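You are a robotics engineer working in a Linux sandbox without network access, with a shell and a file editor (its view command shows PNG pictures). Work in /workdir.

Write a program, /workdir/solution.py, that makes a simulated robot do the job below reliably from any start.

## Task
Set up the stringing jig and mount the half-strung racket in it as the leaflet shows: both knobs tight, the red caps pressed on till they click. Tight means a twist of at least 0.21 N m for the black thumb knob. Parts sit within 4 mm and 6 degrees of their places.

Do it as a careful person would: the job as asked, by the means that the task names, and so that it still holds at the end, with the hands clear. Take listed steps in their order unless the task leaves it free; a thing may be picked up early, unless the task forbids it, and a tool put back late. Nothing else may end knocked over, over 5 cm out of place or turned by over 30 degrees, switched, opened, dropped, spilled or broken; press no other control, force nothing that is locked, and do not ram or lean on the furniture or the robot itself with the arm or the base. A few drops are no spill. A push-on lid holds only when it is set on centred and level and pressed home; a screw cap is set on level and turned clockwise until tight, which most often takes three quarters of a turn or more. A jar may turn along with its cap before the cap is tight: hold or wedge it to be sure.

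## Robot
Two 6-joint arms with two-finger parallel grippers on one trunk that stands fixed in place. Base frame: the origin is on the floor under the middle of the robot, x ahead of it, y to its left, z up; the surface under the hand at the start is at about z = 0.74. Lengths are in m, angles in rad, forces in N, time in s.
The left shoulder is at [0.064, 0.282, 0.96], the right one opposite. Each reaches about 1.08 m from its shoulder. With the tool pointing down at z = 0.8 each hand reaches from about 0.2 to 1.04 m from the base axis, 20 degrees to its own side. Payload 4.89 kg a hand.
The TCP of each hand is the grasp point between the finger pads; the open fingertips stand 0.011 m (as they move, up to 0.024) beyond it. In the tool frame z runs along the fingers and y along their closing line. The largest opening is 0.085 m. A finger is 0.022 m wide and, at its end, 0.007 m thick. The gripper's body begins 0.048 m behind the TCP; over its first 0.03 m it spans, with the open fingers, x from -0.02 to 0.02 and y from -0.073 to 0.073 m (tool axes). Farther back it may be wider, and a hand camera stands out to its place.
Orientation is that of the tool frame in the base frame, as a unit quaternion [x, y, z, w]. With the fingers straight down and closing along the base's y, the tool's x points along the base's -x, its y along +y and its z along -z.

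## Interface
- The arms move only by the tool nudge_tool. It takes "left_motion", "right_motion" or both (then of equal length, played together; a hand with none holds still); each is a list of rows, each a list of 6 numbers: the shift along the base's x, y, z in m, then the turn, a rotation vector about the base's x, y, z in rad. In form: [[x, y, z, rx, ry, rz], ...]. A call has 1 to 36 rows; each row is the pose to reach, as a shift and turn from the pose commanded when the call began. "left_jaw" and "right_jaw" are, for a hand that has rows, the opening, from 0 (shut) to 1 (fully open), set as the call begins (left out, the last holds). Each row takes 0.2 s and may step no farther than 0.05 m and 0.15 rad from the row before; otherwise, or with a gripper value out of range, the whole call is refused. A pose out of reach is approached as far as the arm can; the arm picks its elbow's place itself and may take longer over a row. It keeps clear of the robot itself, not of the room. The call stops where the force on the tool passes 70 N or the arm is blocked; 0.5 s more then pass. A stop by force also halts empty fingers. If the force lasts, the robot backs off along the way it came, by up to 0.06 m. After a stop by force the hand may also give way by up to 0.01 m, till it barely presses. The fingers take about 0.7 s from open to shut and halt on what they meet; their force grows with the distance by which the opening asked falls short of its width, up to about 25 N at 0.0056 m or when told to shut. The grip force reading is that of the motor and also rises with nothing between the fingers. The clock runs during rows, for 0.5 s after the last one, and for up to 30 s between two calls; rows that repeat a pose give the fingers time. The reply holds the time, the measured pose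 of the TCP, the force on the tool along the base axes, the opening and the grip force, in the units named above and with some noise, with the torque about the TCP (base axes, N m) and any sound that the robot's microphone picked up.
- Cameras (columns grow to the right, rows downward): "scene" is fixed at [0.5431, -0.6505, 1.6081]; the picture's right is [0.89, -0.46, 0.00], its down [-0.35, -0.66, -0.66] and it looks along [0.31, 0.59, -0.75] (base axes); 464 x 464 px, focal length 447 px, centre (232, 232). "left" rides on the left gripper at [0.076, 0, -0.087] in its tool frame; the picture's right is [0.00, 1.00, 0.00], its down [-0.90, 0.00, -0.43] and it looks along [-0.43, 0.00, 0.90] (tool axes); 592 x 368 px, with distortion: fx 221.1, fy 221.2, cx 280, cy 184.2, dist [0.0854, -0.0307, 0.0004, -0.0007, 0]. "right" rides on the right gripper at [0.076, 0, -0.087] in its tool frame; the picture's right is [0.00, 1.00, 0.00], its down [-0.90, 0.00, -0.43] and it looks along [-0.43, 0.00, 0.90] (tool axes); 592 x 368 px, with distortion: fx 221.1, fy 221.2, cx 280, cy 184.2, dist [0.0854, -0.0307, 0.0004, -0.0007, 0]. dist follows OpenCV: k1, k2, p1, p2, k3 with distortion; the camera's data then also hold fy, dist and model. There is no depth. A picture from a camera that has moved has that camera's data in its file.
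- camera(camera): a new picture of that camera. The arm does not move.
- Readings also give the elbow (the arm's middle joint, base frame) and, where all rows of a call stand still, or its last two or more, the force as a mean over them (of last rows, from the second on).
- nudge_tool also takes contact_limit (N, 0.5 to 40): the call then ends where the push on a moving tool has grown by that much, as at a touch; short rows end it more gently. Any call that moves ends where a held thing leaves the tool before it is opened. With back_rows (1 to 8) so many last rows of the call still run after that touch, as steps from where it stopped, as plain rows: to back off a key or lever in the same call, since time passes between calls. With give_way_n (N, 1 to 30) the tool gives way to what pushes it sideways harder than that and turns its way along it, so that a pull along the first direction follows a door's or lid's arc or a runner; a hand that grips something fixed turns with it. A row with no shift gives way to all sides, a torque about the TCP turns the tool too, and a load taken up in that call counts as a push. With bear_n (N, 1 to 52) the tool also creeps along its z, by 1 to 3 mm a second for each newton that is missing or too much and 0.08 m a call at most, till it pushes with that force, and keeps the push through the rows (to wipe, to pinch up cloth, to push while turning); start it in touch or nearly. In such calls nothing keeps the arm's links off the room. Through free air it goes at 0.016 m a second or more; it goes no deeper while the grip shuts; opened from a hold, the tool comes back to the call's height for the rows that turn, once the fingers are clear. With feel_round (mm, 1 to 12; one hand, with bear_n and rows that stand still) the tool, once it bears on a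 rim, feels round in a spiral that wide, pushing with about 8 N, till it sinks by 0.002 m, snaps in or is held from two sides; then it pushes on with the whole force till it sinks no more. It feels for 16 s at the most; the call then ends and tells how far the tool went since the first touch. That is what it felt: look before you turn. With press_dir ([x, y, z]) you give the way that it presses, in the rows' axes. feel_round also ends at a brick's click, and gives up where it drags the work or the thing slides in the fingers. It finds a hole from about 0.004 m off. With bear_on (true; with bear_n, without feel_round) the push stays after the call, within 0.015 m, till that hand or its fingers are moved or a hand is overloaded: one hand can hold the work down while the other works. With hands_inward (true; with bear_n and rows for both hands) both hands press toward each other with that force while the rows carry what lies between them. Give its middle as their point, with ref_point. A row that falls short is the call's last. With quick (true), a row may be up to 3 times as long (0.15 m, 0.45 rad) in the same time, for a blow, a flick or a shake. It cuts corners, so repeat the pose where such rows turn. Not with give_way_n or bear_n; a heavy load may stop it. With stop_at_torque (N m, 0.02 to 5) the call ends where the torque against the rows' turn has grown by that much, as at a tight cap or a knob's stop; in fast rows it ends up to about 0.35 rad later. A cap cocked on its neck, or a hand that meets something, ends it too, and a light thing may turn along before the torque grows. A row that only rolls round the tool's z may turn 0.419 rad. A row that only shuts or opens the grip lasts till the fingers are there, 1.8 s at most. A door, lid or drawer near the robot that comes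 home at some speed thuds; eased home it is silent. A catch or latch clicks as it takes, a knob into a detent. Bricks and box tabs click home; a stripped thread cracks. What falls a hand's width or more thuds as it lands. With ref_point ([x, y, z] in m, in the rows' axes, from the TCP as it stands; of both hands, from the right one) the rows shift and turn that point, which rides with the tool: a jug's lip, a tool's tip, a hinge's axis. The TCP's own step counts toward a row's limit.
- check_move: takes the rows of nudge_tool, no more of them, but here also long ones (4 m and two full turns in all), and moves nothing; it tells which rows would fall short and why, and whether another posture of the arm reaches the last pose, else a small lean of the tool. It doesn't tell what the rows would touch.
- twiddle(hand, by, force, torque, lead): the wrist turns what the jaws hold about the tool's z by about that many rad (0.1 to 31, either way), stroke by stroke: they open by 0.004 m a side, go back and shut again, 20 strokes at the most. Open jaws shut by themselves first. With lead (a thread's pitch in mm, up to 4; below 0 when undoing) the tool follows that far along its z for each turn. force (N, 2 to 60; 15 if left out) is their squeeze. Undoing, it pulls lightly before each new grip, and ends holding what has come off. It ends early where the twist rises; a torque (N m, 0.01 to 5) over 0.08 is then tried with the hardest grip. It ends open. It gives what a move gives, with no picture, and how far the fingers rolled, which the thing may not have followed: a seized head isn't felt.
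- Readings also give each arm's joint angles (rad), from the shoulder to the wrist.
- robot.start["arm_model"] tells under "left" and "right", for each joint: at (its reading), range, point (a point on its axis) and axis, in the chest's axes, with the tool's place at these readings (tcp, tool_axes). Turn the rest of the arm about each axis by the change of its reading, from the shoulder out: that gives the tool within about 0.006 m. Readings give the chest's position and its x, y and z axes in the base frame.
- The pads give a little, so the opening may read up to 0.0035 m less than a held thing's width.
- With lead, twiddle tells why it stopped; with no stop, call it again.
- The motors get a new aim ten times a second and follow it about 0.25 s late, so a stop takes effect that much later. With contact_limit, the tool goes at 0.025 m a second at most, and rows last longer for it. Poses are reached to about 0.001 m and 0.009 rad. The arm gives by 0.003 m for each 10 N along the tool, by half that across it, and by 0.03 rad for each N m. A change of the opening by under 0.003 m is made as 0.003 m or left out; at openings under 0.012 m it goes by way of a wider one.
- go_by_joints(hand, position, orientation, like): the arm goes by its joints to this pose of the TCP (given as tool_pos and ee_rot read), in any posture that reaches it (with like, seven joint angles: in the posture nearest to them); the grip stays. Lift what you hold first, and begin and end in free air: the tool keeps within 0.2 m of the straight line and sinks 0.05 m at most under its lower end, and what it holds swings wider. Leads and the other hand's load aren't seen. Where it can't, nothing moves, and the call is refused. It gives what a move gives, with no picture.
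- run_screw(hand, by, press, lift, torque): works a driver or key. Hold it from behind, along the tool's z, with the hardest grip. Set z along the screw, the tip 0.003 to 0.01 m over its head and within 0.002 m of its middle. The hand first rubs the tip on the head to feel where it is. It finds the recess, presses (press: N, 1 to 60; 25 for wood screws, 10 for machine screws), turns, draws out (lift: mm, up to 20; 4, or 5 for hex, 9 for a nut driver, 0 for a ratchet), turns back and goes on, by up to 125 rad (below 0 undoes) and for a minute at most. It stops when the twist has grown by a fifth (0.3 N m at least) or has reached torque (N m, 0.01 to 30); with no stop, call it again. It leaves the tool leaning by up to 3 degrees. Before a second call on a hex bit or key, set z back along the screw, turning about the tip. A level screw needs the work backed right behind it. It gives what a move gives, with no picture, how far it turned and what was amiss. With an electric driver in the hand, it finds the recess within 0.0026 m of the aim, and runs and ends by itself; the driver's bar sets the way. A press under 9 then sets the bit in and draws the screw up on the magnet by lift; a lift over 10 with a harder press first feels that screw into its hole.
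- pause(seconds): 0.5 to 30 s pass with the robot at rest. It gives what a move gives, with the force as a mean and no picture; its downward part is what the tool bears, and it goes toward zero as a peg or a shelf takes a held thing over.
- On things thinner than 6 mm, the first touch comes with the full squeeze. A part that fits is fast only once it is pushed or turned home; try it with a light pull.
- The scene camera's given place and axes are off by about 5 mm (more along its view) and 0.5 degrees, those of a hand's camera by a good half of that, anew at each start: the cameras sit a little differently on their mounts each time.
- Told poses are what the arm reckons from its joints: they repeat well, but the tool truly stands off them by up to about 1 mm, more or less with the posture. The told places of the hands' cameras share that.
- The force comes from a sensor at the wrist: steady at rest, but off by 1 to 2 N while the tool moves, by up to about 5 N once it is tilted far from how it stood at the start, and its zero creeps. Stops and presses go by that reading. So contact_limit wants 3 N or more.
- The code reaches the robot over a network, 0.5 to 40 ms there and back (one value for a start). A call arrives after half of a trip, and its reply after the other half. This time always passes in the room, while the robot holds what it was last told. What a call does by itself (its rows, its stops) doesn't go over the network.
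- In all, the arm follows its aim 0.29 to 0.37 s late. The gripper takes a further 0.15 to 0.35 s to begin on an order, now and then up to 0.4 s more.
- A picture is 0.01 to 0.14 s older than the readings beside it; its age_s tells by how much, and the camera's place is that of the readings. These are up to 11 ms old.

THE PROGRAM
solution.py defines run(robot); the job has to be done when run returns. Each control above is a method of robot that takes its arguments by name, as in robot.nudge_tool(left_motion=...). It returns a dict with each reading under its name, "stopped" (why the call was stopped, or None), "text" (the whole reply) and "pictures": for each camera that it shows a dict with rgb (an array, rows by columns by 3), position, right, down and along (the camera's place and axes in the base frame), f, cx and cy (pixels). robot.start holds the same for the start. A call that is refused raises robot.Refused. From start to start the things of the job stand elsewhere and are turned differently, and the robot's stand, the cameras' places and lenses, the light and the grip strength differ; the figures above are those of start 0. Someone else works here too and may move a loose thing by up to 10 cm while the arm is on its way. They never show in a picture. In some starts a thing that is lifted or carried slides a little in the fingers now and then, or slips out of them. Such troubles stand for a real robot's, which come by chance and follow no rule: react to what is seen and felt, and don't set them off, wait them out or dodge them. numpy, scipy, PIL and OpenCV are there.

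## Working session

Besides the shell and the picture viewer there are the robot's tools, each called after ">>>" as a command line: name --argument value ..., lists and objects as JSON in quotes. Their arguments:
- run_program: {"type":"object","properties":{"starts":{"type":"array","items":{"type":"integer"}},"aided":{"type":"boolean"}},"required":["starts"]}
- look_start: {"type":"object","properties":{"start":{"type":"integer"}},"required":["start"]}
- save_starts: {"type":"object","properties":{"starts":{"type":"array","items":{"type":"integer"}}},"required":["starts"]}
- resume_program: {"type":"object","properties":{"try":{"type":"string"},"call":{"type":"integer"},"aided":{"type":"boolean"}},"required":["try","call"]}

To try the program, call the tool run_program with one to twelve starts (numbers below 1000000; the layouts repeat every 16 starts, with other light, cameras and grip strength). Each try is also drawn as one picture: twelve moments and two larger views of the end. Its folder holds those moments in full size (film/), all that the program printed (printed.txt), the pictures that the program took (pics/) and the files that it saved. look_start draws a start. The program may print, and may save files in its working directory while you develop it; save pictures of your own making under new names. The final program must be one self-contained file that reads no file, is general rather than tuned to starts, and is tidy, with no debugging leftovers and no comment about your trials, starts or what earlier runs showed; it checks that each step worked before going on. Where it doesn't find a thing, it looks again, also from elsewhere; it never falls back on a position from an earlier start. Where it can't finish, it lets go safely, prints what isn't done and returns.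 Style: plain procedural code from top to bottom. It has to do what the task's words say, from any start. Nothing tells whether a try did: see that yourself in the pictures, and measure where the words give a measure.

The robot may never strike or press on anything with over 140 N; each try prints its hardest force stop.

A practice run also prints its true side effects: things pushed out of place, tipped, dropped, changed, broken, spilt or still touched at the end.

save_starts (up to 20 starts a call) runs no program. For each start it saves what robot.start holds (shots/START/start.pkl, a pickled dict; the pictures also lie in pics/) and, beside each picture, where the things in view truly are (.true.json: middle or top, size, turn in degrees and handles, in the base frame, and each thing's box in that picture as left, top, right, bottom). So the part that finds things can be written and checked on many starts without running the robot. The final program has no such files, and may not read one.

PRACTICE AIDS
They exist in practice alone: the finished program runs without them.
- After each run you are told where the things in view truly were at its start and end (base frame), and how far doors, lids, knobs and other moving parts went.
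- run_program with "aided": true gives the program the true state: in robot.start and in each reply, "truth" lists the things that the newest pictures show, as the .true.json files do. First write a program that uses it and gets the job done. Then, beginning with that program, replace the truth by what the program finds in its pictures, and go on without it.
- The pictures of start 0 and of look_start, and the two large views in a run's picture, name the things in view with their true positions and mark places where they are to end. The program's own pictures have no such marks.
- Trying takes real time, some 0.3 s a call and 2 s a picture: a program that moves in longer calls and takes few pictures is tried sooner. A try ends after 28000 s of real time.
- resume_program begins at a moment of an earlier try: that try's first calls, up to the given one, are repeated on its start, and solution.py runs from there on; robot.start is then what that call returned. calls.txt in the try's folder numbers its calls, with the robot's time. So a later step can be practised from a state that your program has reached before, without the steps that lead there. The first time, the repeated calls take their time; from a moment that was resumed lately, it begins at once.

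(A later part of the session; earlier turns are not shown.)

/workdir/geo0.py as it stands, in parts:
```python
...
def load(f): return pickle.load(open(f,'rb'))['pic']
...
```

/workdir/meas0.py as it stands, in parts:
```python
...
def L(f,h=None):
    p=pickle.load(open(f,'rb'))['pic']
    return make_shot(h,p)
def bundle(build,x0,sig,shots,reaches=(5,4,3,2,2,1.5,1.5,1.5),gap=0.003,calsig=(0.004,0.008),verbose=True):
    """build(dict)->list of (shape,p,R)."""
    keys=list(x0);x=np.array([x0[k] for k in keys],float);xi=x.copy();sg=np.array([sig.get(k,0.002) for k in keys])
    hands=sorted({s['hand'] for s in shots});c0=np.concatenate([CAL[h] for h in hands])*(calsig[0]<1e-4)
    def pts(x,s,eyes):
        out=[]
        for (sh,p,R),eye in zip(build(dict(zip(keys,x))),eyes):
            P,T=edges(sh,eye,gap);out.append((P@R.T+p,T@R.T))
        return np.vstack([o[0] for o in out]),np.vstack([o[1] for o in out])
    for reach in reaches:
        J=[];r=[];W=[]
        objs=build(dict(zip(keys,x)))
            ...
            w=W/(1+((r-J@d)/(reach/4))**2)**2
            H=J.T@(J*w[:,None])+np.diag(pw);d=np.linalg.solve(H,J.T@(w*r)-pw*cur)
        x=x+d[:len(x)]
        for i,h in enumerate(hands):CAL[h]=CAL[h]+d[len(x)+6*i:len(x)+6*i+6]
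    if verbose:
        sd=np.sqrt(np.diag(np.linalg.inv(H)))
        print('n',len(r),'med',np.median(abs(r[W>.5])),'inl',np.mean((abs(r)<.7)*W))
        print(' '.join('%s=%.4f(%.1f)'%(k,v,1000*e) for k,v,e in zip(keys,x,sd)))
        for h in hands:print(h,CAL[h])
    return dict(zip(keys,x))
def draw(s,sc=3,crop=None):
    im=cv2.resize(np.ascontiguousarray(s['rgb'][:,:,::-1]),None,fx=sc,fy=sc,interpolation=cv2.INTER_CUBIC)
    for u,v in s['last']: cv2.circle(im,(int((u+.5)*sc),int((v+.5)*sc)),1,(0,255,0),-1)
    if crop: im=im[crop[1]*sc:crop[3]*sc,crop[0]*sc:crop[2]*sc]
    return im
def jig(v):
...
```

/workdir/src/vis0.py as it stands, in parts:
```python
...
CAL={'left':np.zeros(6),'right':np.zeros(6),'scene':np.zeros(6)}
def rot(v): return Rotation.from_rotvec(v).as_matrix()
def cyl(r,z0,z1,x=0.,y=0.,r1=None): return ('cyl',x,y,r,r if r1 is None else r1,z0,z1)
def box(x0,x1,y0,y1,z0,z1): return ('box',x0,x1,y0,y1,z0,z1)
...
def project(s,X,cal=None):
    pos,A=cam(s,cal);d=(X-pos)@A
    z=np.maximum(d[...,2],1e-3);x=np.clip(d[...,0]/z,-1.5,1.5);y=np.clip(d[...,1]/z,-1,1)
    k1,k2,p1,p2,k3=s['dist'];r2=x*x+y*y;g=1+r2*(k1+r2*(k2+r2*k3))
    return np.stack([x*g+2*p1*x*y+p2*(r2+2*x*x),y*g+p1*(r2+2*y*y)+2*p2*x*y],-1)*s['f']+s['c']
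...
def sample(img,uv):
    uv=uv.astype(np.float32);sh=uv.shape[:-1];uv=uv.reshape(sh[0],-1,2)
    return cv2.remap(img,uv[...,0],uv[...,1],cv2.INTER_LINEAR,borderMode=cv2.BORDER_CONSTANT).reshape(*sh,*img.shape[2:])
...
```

View /workdir/v/a.png

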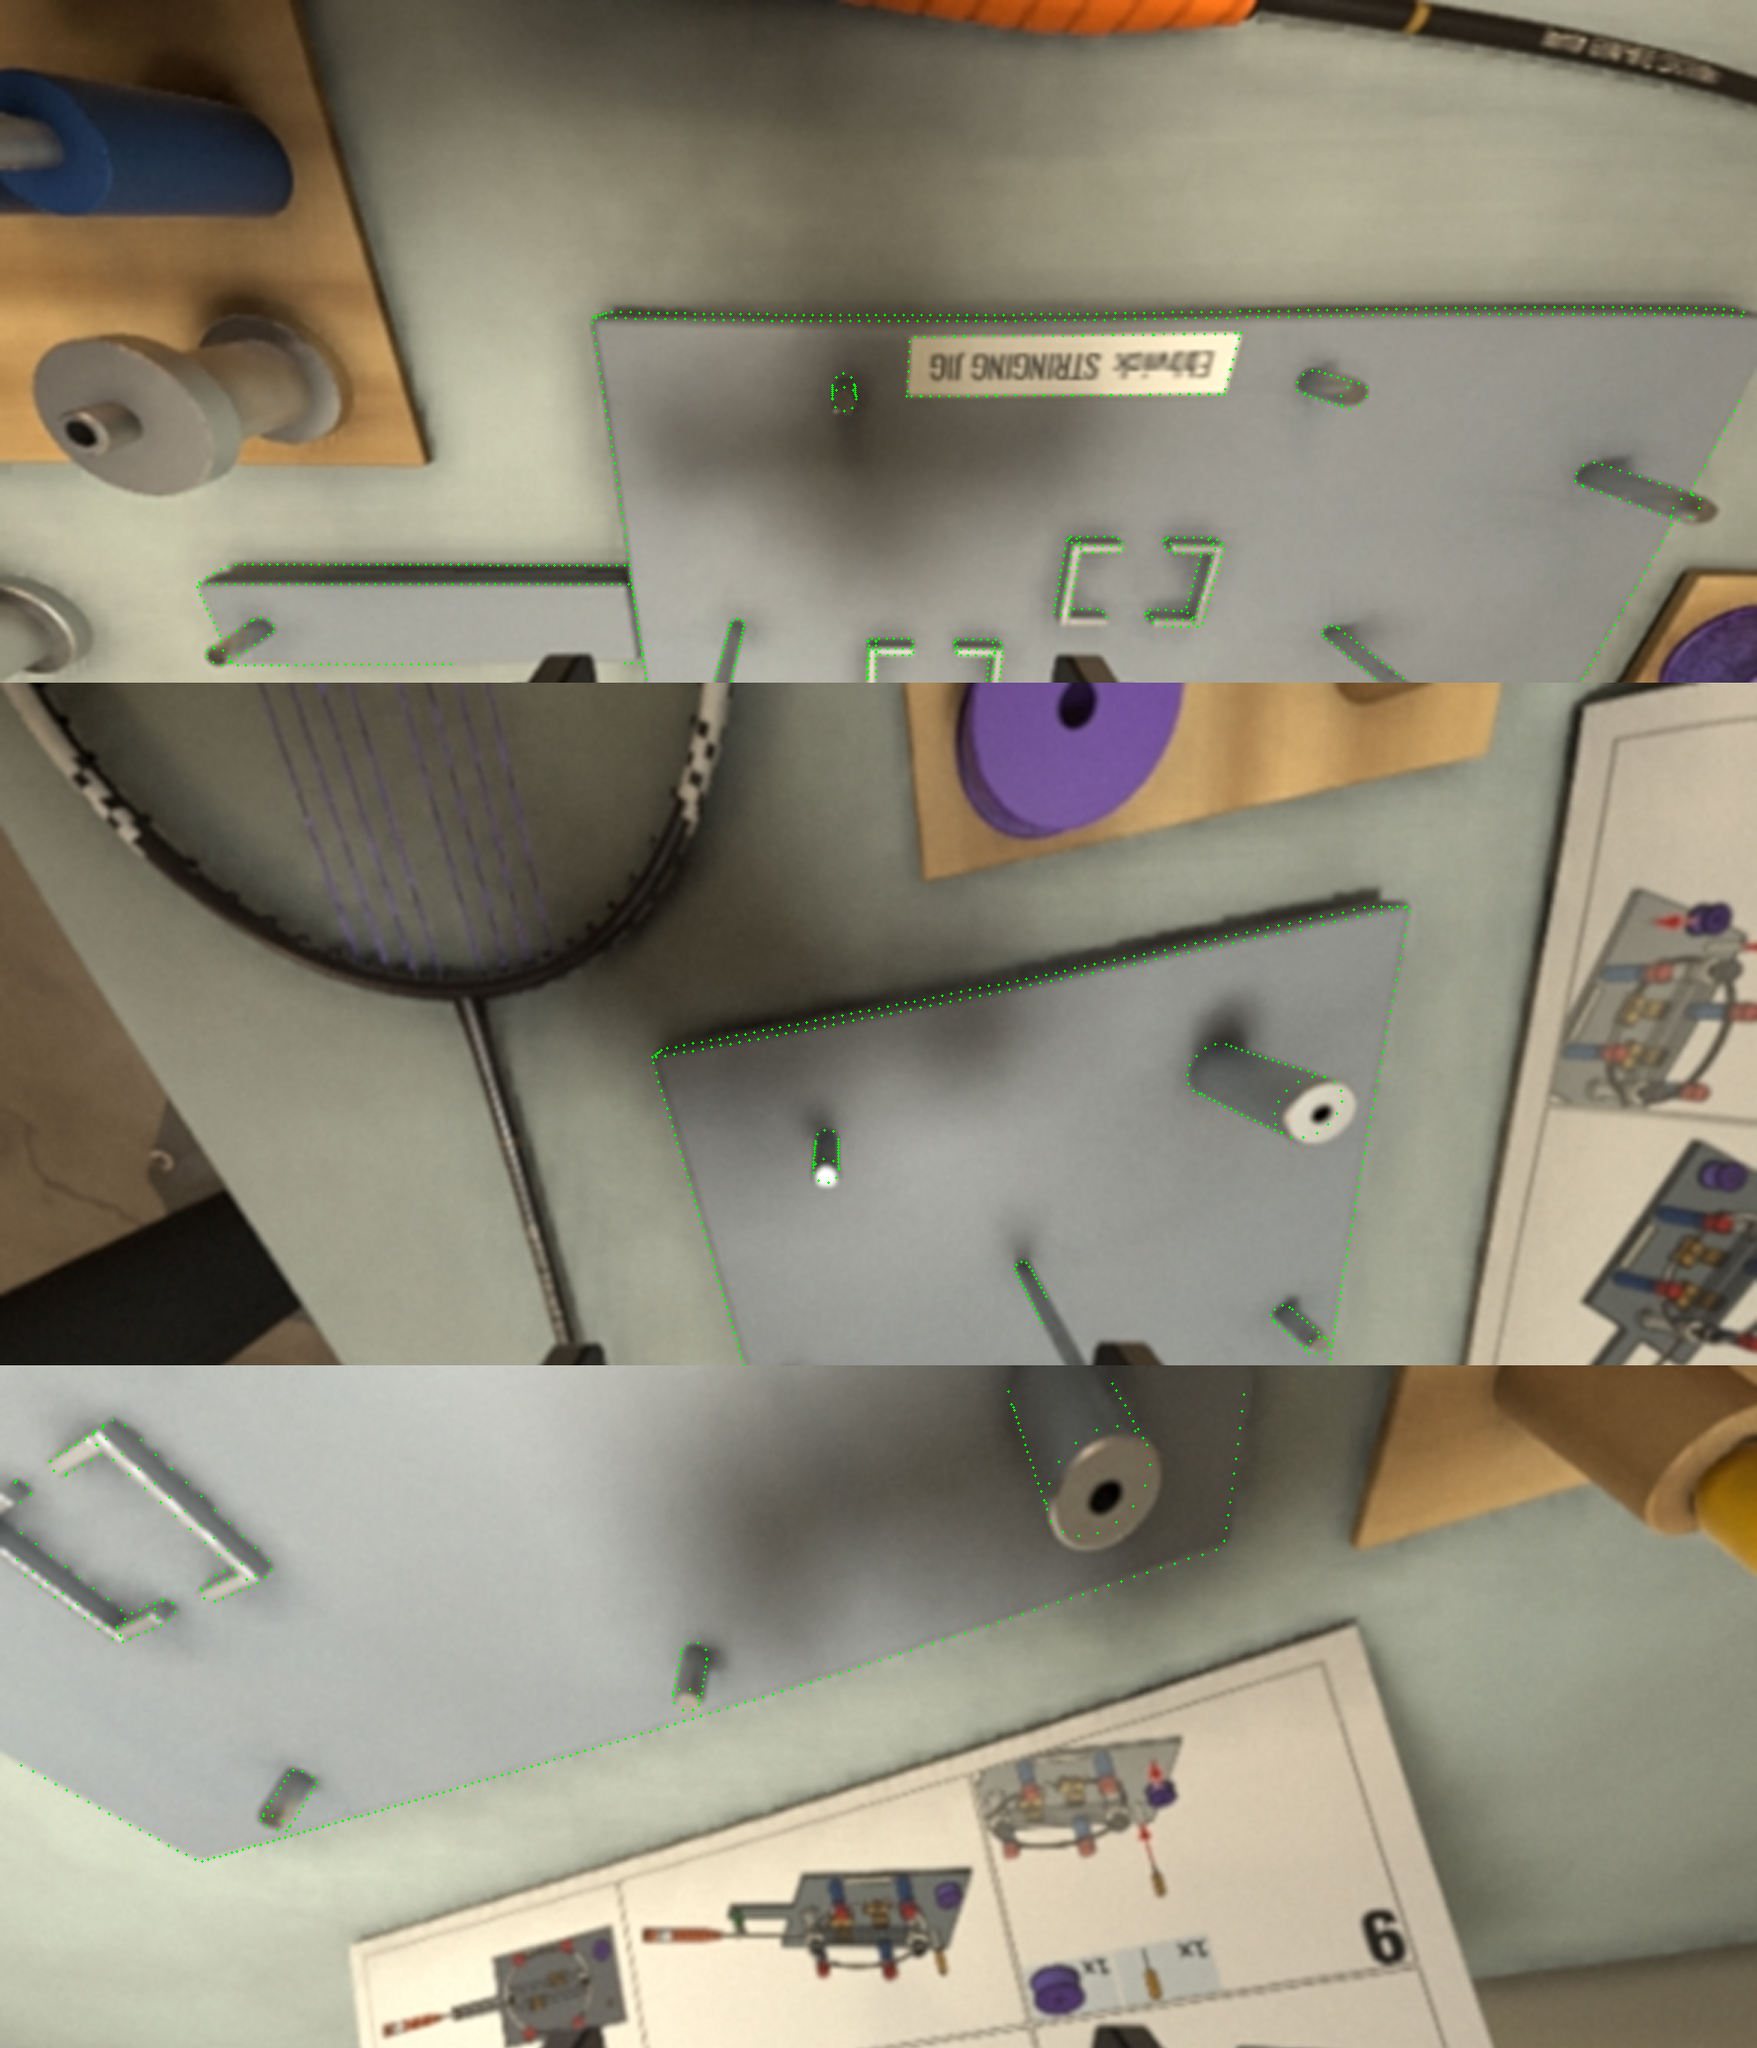

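```bash
cd /workdir; sed -i 's/c0=np.concatenate(\[CAL\[h\] for h in hands\])\*(calsig\[0\]<1e-4)/c0=np.concatenate([CAL[h] for h in hands])*(calsig[0]<2e-3)/; s/        for h in hands:print(h,CAL\[h\])/        for h in hands[:2]:print(h,CAL[h])/' meas0.py
cat > m1.py <<'E'
from meas0 import *
d='runs/006_start9/'
fs=[d+'r%02d.pkl'%k for k in(3,4,5,6,7,8,9,10,11,12,13)]+[d+'l%02d.pkl'%k for k in range(20,28)]
shots=[L(f,'right' if '/r' in f[5:] else 'left') for f in fs]
v,C=pickle.load(open('v/jig9.pkl','rb'));CAL.update(C)
for f,s in zip(fs,shots):CAL[f]=CAL[s['hand']].copy();s['h0']=s['hand'];s['hand']=f
v.update(t=0.01601,at=0.016,ph=0.036,gh=0.036,sh=0.047,hh=0.063)
bd=lambda v:[(jig(v),np.array([v['X'],v['Y'],0.74]),rot([0,0,v['yaw']]))]
v=bundle(bd,v,{'yaw':0.01,'t':0.0001},shots,reaches=(4,3,2,2,1.5,1.5),calsig=(0.0005,0.002))
pickle.dump((v,CAL),open('v/jig9b.pkl','wb'))
cv2.imwrite('v/a.png',np.vstack([draw(shots[k],crop=(0,0,592,200)) for k in (7,17)]))
for f,s in zip(fs,shots):
    off,W,n=s['res'];dc=CAL[f]-CAL[s['h0']];A=s['axes'];X=np.array([0.858,0.035,0.76]);pos=s['pos']
    X=pos+A[:,2]*(0.76-pos[2])/A[2,2]
    print(f[-7:],(A@dc[:3]+np.cross(A@dc[3:],X-pos))*1000,A@dc[3:]*1000,np.median(abs(off[W>.5])))
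E
time python3 m1.py
```

```text
n 15101 med 0.20918282866477966 inl 0.6156201
X=0.8588(0.2) Y=0.0347(0.1) yaw=-0.0036(0.5) t=0.0160(0.1) w=0.1113(0.1) y0=-0.1484(0.1) y1=0.2082(0.2) aw=0.0176(0.1) ay=-0.3021(0.2) at=0.0159(0.1) rr=0.0027(0.0) rh=0.1047(0.3) ry=0.1109(0.1) pr=0.0036(0.1) ph=0.0354(0.3) px=0.0921(0.1) pya=0.0747(0.1) pyb=-0.0714(0.2) gh=0.0356(0.5) gy=-0.2848(0.3) sr=0.0039(0.1) sh=0.0479(0.6) sx=-0.0617(0.1) sy=0.1720(0.2) hr=0.0079(0.1) hh=0.0655(0.3) hx=0.0620(0.1) hy=0.1720(0.2) l0=-0.1068(0.1) l1=-0.0885(0.1) ly=0.0502(0.1) b1x=-0.0218(0.1) b1y=0.0349(0.1) b2x=0.0223(0.1) b2y=-0.0350(0.1) bw=0.0164(0.0) bl=0.0254(0.0) bk=0.0029(0.1) bg=0.0082(0.1) bh=0.0225(0.1)
runs/006_start9/l20.pkl [-0.0015  0.      0.0026 -0.0031 -0.0061  0.0049]
runs/006_start9/l21.pkl [-0.0015 -0.0005  0.0024 -0.0019 -0.007   0.0049]
r03.pkl [-0.1852  0.7111  0.2971] [ 1.4536 -0.0749  0.7072] 0.22815630584955215
r04.pkl [-0.3212  0.1218  0.0951] [0.5294 0.6558 0.198 ] 0.5260483678430319
r05.pkl [-0.4951  0.3252 -0.0558] [0.2025 1.1009 0.1776] 0.3579601049423218
r06.pkl [-0.0074 -0.3655 -0.0932] [-0.8255 -0.3306  0.7882] 0.2068137302994728
r07.pkl [ 0.0746 -0.1152 -0.0378] [ 0.353  -0.3376  0.5768] 0.1503700390458107
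r08.pkl [0.1463 0.0733 0.0575] [-0.1203 -0.4891  0.5207] 0.15298759937286377
r09.pkl [0.4295 0.2304 0.0144] [ 0.4078 -0.9363 -0.7213] 0.24174843728542328
r10.pkl [ 0.3944 -0.385   0.3708] [-0.7169 -1.0154 -0.6909] 0.3656824231147766
r11.pkl [ 0.5295 -0.5554  0.5297] [-1.732  -1.6618  0.6195] 0.33669064193964005
r12.pkl [0.1333 0.3708 0.0814] [ 0.4532 -0.6129  0.8084] 0.16319475322961807
r13.pkl [0.2    0.3066 0.1056] [ 0.8873 -0.3874  0.1914] 0.32908980548381805
l20.pkl [-0.1432 -0.8881  0.3862] [-2.3466  0.0032 -0.0981] 0.18354879319667816
l21.pkl [-0.302  -0.1058  0.1635] [-1.0155  0.6186 -0.4859] 0.17936131358146667
l22.pkl [-0.0361  0.1634 -0.137 ] [ 0.2735 -0.1922  0.0871] 0.19368818402290344
l23.pkl [ 0.0128  0.1606 -0.2669] [-0.7097  0.3713 -0.5562] 0.2018541842699051
l24.pkl [-0.2893 -0.0002  0.0891] [-0.0292  0.8728  0.4875] 0.18263883143663406
l25.pkl [-0.3891 -0.2567  0.1218] [-0.718   1.5343  0.001 ] 0.3172527849674225
l26.pkl [ 0.0182 -0.2234  0.3512] [-0.62   -0.2633 -0.2255] 0.2533877417445183
l27.pkl [-0.0353 -0.2704  0.0648] [-0.56    0.0459 -0.0029] 0.15062816441059113
real	0m22.920s
user	0m24.072s
sys	0m0.766s
```

View /workdir/v/a.png

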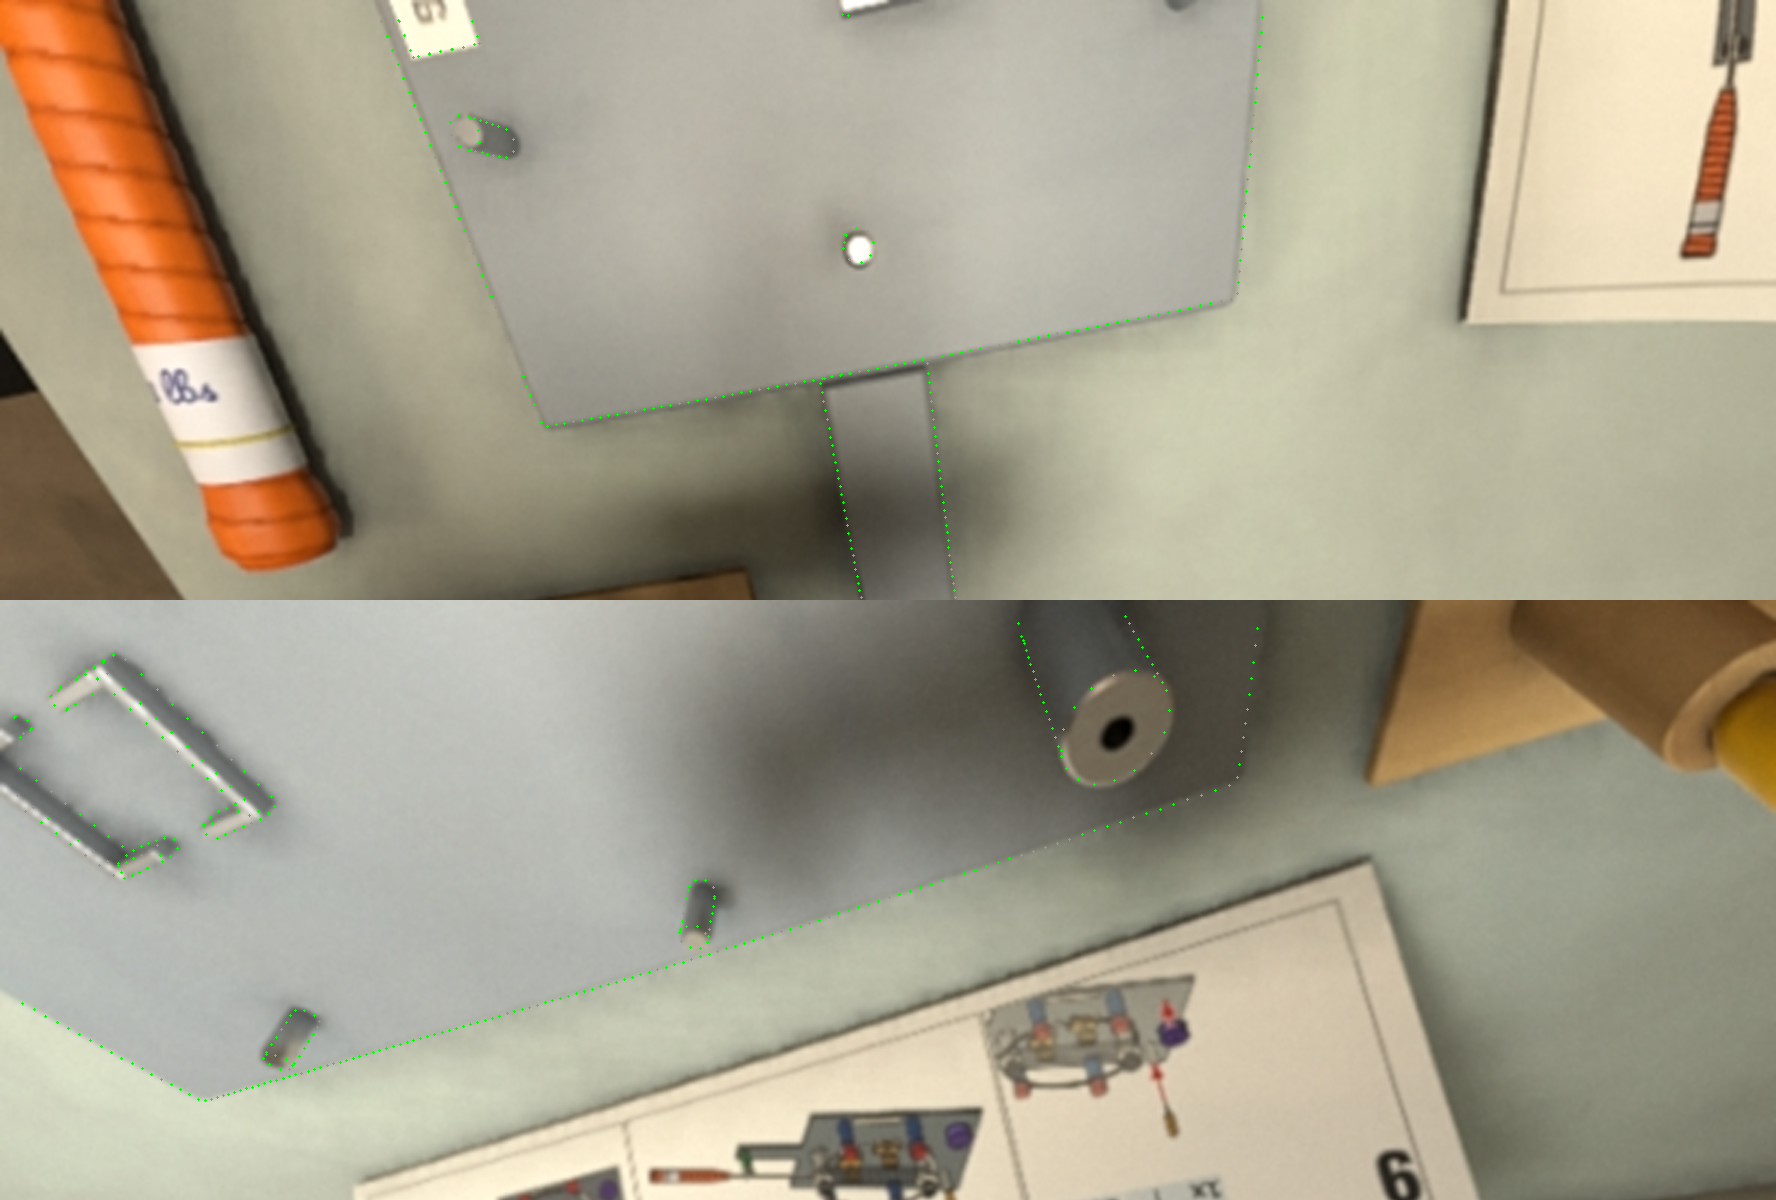

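```bash
cd /workdir; cat > m2.py <<'E'
from meas0 import *
d='runs/006_start9/'
v,C=pickle.load(open('v/jig9.pkl','rb'));CAL.update(C)
def sh(ks):
    out=[]
    for k in ks:
        f=d+k+'.pkl';s=L(f,'right' if k[0]=='r' else 'left');CAL[f]=CAL[s['hand']].copy();s['hand']=f;out.append(s)
    return out
I=np.eye(3)
def at(v,k,z=0.748,R=I): return np.array([v[k+'x'],v[k+'y'],z]),R
def right(v):
    sil=[cyl(v['s_r'],0,v['s_a']),cyl(v['s_w'],v['s_a'],v['s_b']),cyl(v['s_r'],v['s_b'],v['s_c']),cyl(v['s_p'],v['s_c'],v['s_h']),cyl(v['s_o'],v['s_h'],v['s_h']+1e-4)]
    blue=[cyl(v['b_r'],0,v['b_a']),cyl(v['b_p'],v['b_a'],v['b_b']),cyl(v['b_p'],v['b_b'],v['b_h'],r1=v['b_t'])]
    cl=[box(-v['c_w'],v['c_w'],-v['c_l'],v['c_l'],0,v['c_a']),cyl(v['c_r'],v['c_a'],v['c_b']),box(-v['c_hw'],v['c_hw'],-v['c_hl'],v['c_hl'],v['c_b'],v['c_c'])]
    cl+=[box(-v['c_tw'],v['c_tw'],k*v['c_tp']-v['c_tl'],k*v['c_tp']+v['c_tl'],v['c_c'],v['c_h']) for k in range(-2,3)]
    gr=[cyl(v['g_r'],0,v['g_a']),cyl(v['g_t'],v['g_a'],v['g_h'])]
    Rg=rot([0,0,v['gyaw']])@rot([0,v['gt'],0])
    return [(sil,*at(v,'s1')),(sil,*at(v,'s2',0.74)),(cl,*at(v,'c1')),(cl,*at(v,'c2')),(gr,*at(v,'g',v['gz'],Rg))]+[(blue,*at(v,'b%d'%i)) for i in range(4)]
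x=dict(s_r=0.02,s_a=0.008,s_w=0.0135,s_b=0.046,s_c=0.056,s_p=0.005,s_h=0.065,s_o=0.0035,b_r=0.014,b_a=0.056,b_p=0.005,b_b=0.072,b_h=0.079,b_t=0.002,c_w=0.013,c_l=0.022,c_a=0.008,c_r=0.004,c_b=0.03,c_c=0.052,c_hw=0.006,c_hl=0.017,c_tw=0.002,c_tp=0.007,c_tl=0.0015,c_h=0.058,g_r=0.012,g_a=0.052,g_t=0.015,g_h=0.056,s1x=0.768,s1y=-0.215,s2x=0.865,s2y=-0.349,c1x=0.651,c1y=-0.22,c2x=0.651,c2y=-0.3,gyaw=np.radians(-15),gt=np.radians(86),gx=0.80,gy=-0.374,gz=0.752)
for i in range(4):x['b%dx'%i]=0.708;x['b%dy'%i]=-0.206-0.056*i
shots=sh(['r01','r02','r03','r04','r05','r12','r13','r15','r16'])
x=bundle(right,x,dict(gyaw=.2,gt=.05),shots,reaches=(5,4,3,2,2,1.5),calsig=(0.0004,0.002),gap=0.002)
cv2.imwrite('v/a.png',np.vstack([draw(shots[k],crop=(60,0,592,220)) for k in (1,7,8)]))
E
time python3 m2.py
```

```text
n 10976 med 0.2636415660381317 inl 0.68589723
s_r=0.0195(0.0) s_a=0.0083(0.2) s_w=0.0129(0.1) s_b=0.0453(0.2) s_c=0.0551(0.1) s_p=0.0052(0.1) s_h=0.0653(0.2) s_o=0.0030(0.1) b_r=0.0137(0.0) b_a=0.0548(0.1) b_p=0.0049(0.0) b_b=0.0740(0.2) b_h=0.0790(0.2) b_t=0.0024(0.1) c_w=0.0125(0.1) c_l=0.0217(0.1) c_a=0.0113(0.2) c_r=0.0046(0.2) c_b=0.0299(0.3) c_c=0.0534(0.2) c_hw=0.0067(0.1) c_hl=0.0143(0.1) c_tw=0.0020(0.1) c_tp=0.0060(0.1) c_tl=0.0018(0.1) c_h=0.0581(0.2) g_r=0.0120(0.1) g_a=0.0494(0.2) g_t=0.0146(0.1) g_h=0.0556(0.2) s1x=0.7684(0.2) s1y=-0.2157(0.2) s2x=0.8650(0.2) s2y=-0.3495(0.2) c1x=0.6514(0.2) c1y=-0.2202(0.2) c2x=0.6513(0.2) c2y=-0.3001(0.2) gyaw=-0.2413(3.3) gt=1.4923(4.7) gx=0.8004(0.2) gy=-0.3751(0.2) gz=0.7512(0.2) b0x=0.7085(0.2) b0y=-0.2065(0.2) b1x=0.7083(0.2) b1y=-0.2625(0.2) b2x=0.7081(0.2) b2y=-0.3184(0.2) b3x=0.7079(0.2) b3y=-0.3744(0.2)
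runs/006_start9/r01.pkl [ 0.0024  0.0004 -0.0056  0.0012 -0.0054  0.0004]
runs/006_start9/r02.pkl [ 0.0024  0.0004 -0.0058  0.0017 -0.0065  0.0002]
real	0m15.622s
user	0m15.730s
sys	0m0.425s
```

View /workdir/v/a.png

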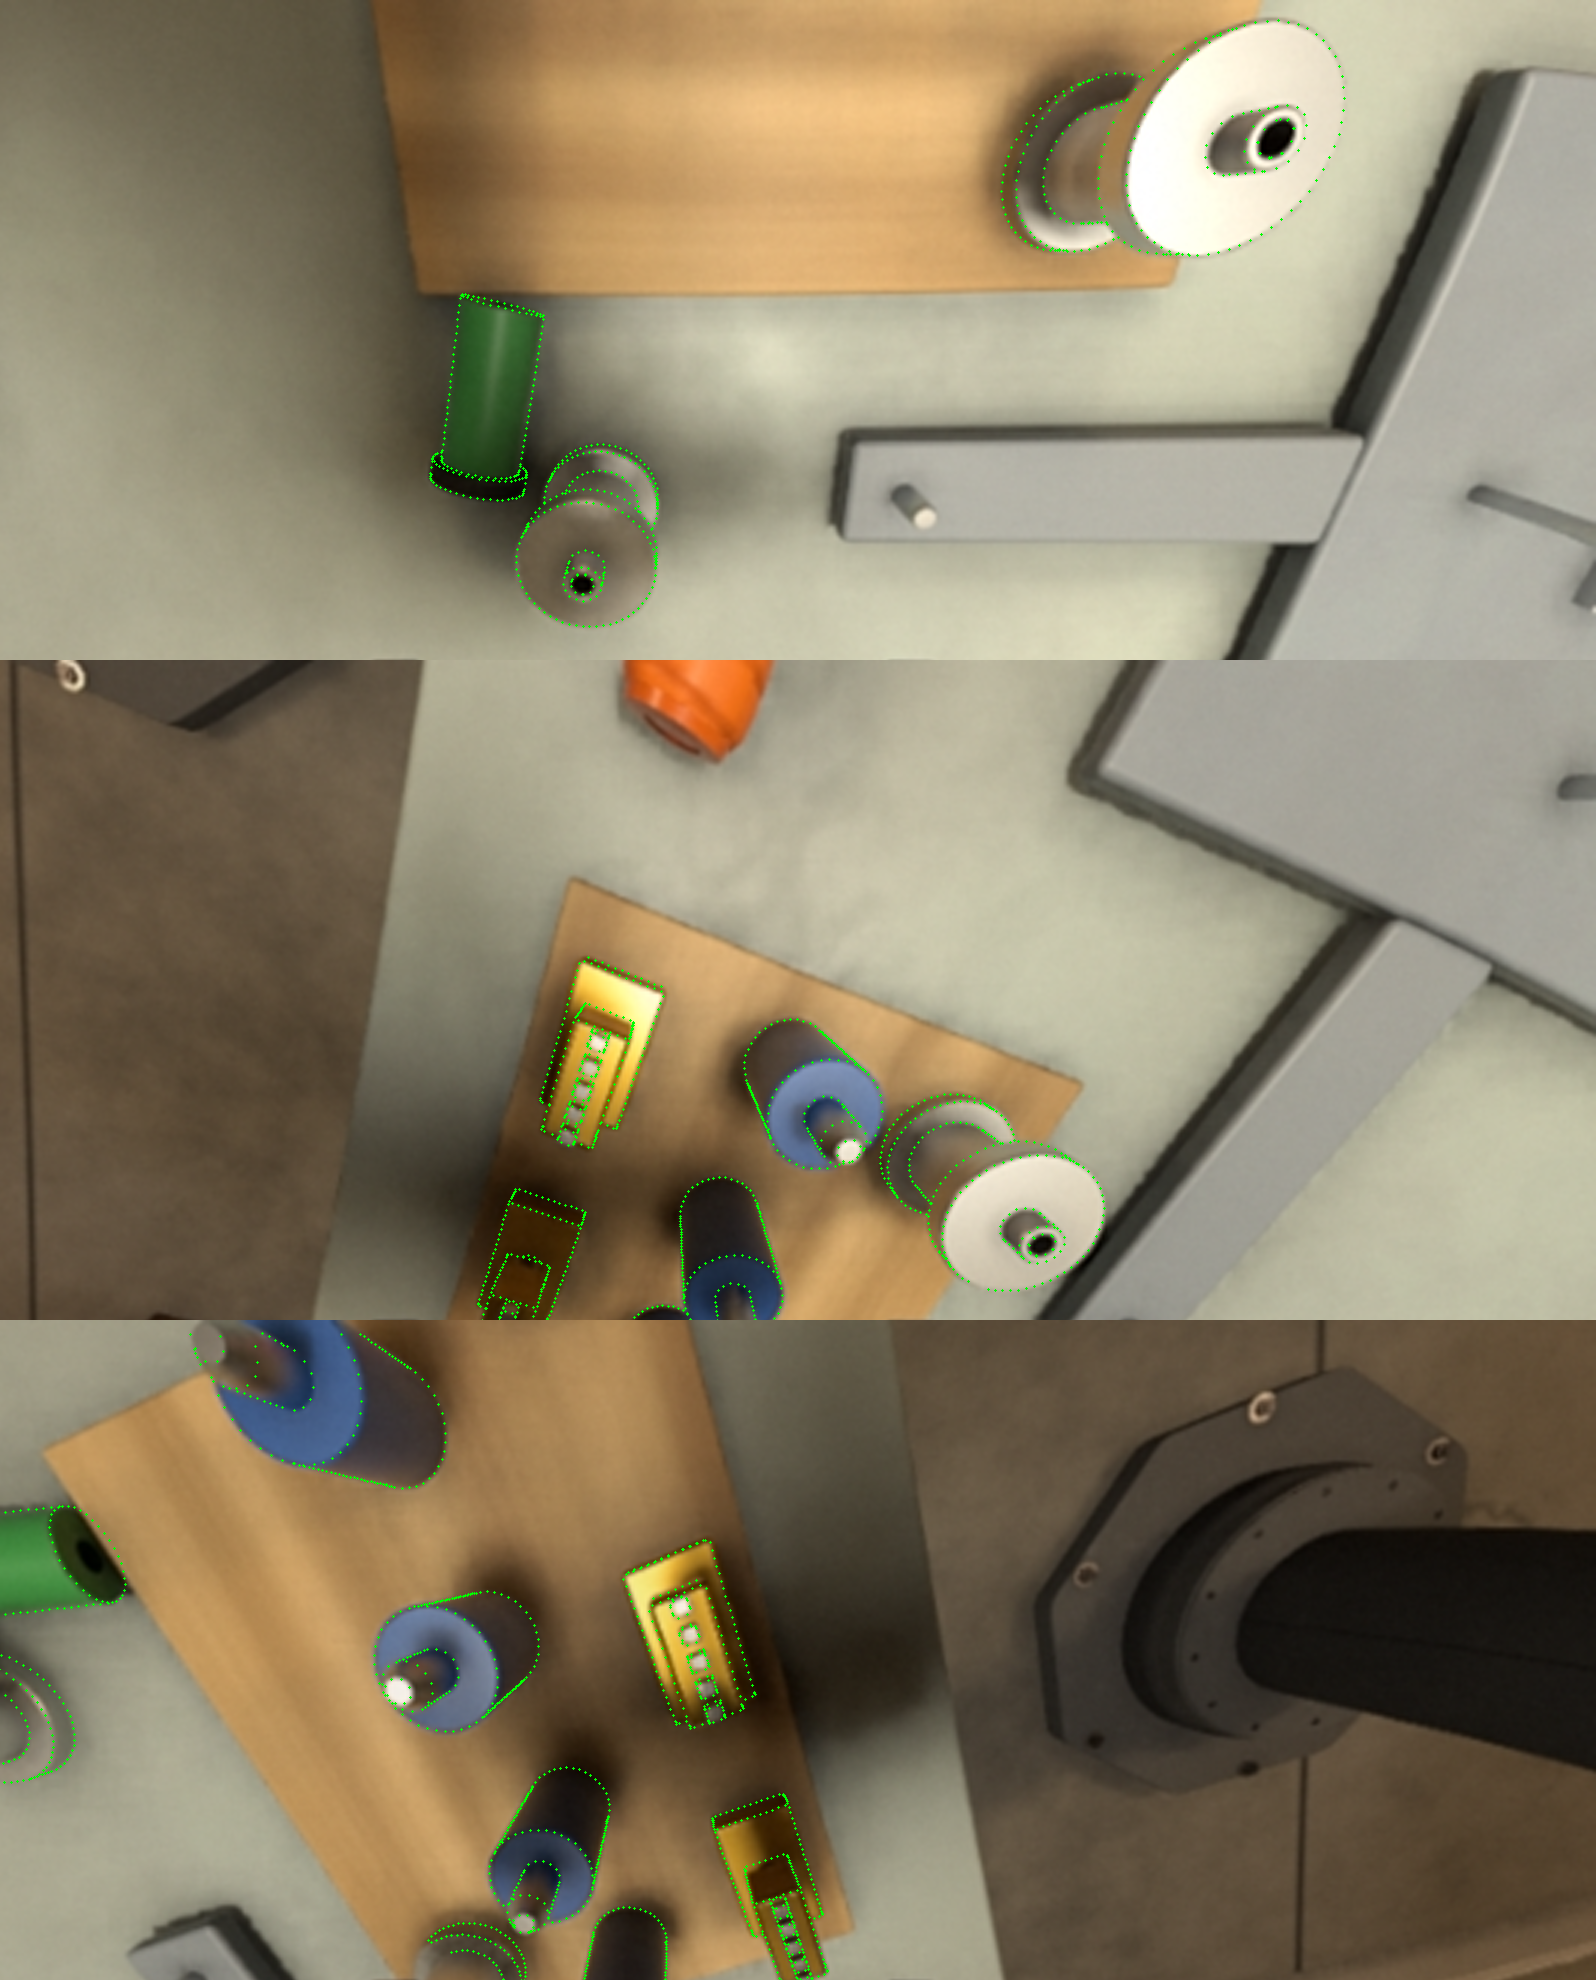

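```bash
cd /workdir; cat > m3.py <<'E'
from meas0 import *
import geo0
def sh(d,ks):
    out=[]
    for k in ks:
        f=d+k+'.pkl';s=L(f,'right' if k[0]=='r' else 'left');CAL[f]=CAL[s['hand']].copy();s['hand']=f;out.append(s)
    return out
v,C=pickle.load(open('v/jig9.pkl','rb'));CAL.update(C)
I=np.eye(3)
def at(v,k,z=0.748,R=I): return np.array([v[k+'x'],v[k+'y'],z]),R
def left(v):
    disc=[cyl(v['d_r'],0,v['d_a']),cyl(v['d_p'],v['d_a'],v['d_h']),cyl(v['d_o'],v['d_h'],v['d_h']+1e-4)]
    knob=[cyl(v['k_r'],0,v['k_h'])];cap=[cyl(v['c_r'],0,v['c_h'])]
    sp=[cyl(v['s_r'],0,v['s_a']),cyl(v['s_w'],v['s_a'],v['s_b']),cyl(v['s_r'],v['s_b'],v['s_h']),cyl(v['s_o'],v['s_h'],v['s_h']+1e-4)]
    awl=[cyl(v['w_r'],0,v['w_h']),cyl(v['a_r'],v['a_a'],v['a_b']),cyl(v['a_r'],v['a_b'],v['a_h'],r1=v['a_t'])]
    bo=[box(-v['bw'],v['bw'],-v['bl'],v['bl'],0,0.008)]
    return [(disc,*at(v,'d')),(knob,*at(v,'k1')),(knob,*at(v,'k2')),(cap,*at(v,'c')),(sp,*at(v,'s')),(awl,*at(v,'a')),(bo,*at(v,'b',0.74))]
x=dict(d_r=0.021,d_a=0.008,d_p=0.01,d_h=0.012,d_o=0.0034,k_r=0.016,k_h=0.024,c_r=0.016,c_h=0.018,s_r=0.024,s_a=0.003,s_w=0.02,s_b=0.023,s_h=0.026,s_o=0.0045,w_r=0.009,w_h=0.05,a_r=0.0075,a_a=0.054,a_b=0.096,a_h=0.102,a_t=0.005,dx=0.898,dy=0.462,k1x=0.986,k1y=0.368,k2x=0.981,k2y=0.466,cx=0.859,cy=0.539,sx=0.873,sy=0.305,ax=0.955,ay=0.305,bx=0.912,by=0.41,bw=0.075,bl=0.14)
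shots=sh('runs/006_start9/',['l17','l20','l25','l26','l27','l28','l29','l30','l31'])
x=bundle(left,x,dict(bx=.01,by=.01,bw=.01,bl=.01),shots,reaches=(7,6,5,4,3,2,2,1.5),calsig=(0.0004,0.002),gap=0.002)
cv2.imwrite('v/a.png',np.vstack([draw(shots[k],crop=(60,0,592,230)) for k in (5,7)]))
s=sh('runs/006_start9/',['l17','r14'])
def ortho(s,x0,x1,y0,y1,z,res=0.0005):
    xs=np.arange(x0,x1,res);ys=np.arange(y0,y1,res)
    X=np.stack([*np.meshgrid(xs,ys,indexing='ij'),np.full((len(xs),len(ys)),z)],-1)
    return X,xs,ys
Rr=rot([0,0,np.radians(-7)])
ims=[]
for q,(y0,y1) in zip(s,((0.0,0.36),(-0.36,0.0))):
    X,xs,ys=ortho(q,-0.11,0.11,y0,y1,0,0.0004);X=X@Rr.T+[0.685,0.19,0.747 if y0==0 else 0.752]
    im=sample(np.ascontiguousarray(q['rgb'][:,:,::-1]),project(q,X));im[25::50,::5]=(0,255,255);im[::5,::50]=(0,255,255);ims.append(im)
cv2.imwrite('v/b.png',np.hstack(ims[::-1]))
E
time python3 m3.py
```

```text
n 7032 med 0.2265159636735916 inl 0.7347583
d_r=0.0209(0.1) d_a=0.0088(0.2) d_p=0.0104(0.1) d_h=0.0121(0.2) d_o=0.0028(0.1) k_r=0.0155(0.1) k_h=0.0239(0.2) c_r=0.0149(0.1) c_h=0.0170(0.3) s_r=0.0237(0.0) s_a=0.0002(0.2) s_w=0.0237(0.1) s_b=0.0255(0.1) s_h=0.0255(0.2) s_o=0.0045(2.0) w_r=0.0107(0.1) w_h=0.0502(0.3) a_r=0.0070(0.2) a_a=0.0534(0.6) a_b=0.0960(0.9) a_h=0.1020(0.4) a_t=0.0050(0.3) dx=0.8999(0.2) dy=0.4609(0.2) k1x=0.9876(0.3) k1y=0.3666(0.2) k2x=0.9830(0.3) k2y=0.4649(0.3) cx=0.8611(0.2) cy=0.5382(0.3) sx=0.8745(0.2) sy=0.3039(0.2) ax=0.9564(0.3) ay=0.3037(0.2) bx=0.9148(0.2) by=0.4159(0.2) bw=0.0745(0.1) bl=0.1396(0.1)
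runs/006_start9/l17.pkl [-0.0014 -0.0003  0.0026 -0.0006 -0.0061  0.0047]
runs/006_start9/l20.pkl [-0.0018 -0.0005  0.0027 -0.0015 -0.0083  0.0038]
real	0m9.834s
user	0m9.905s
sys	0m0.537s
```

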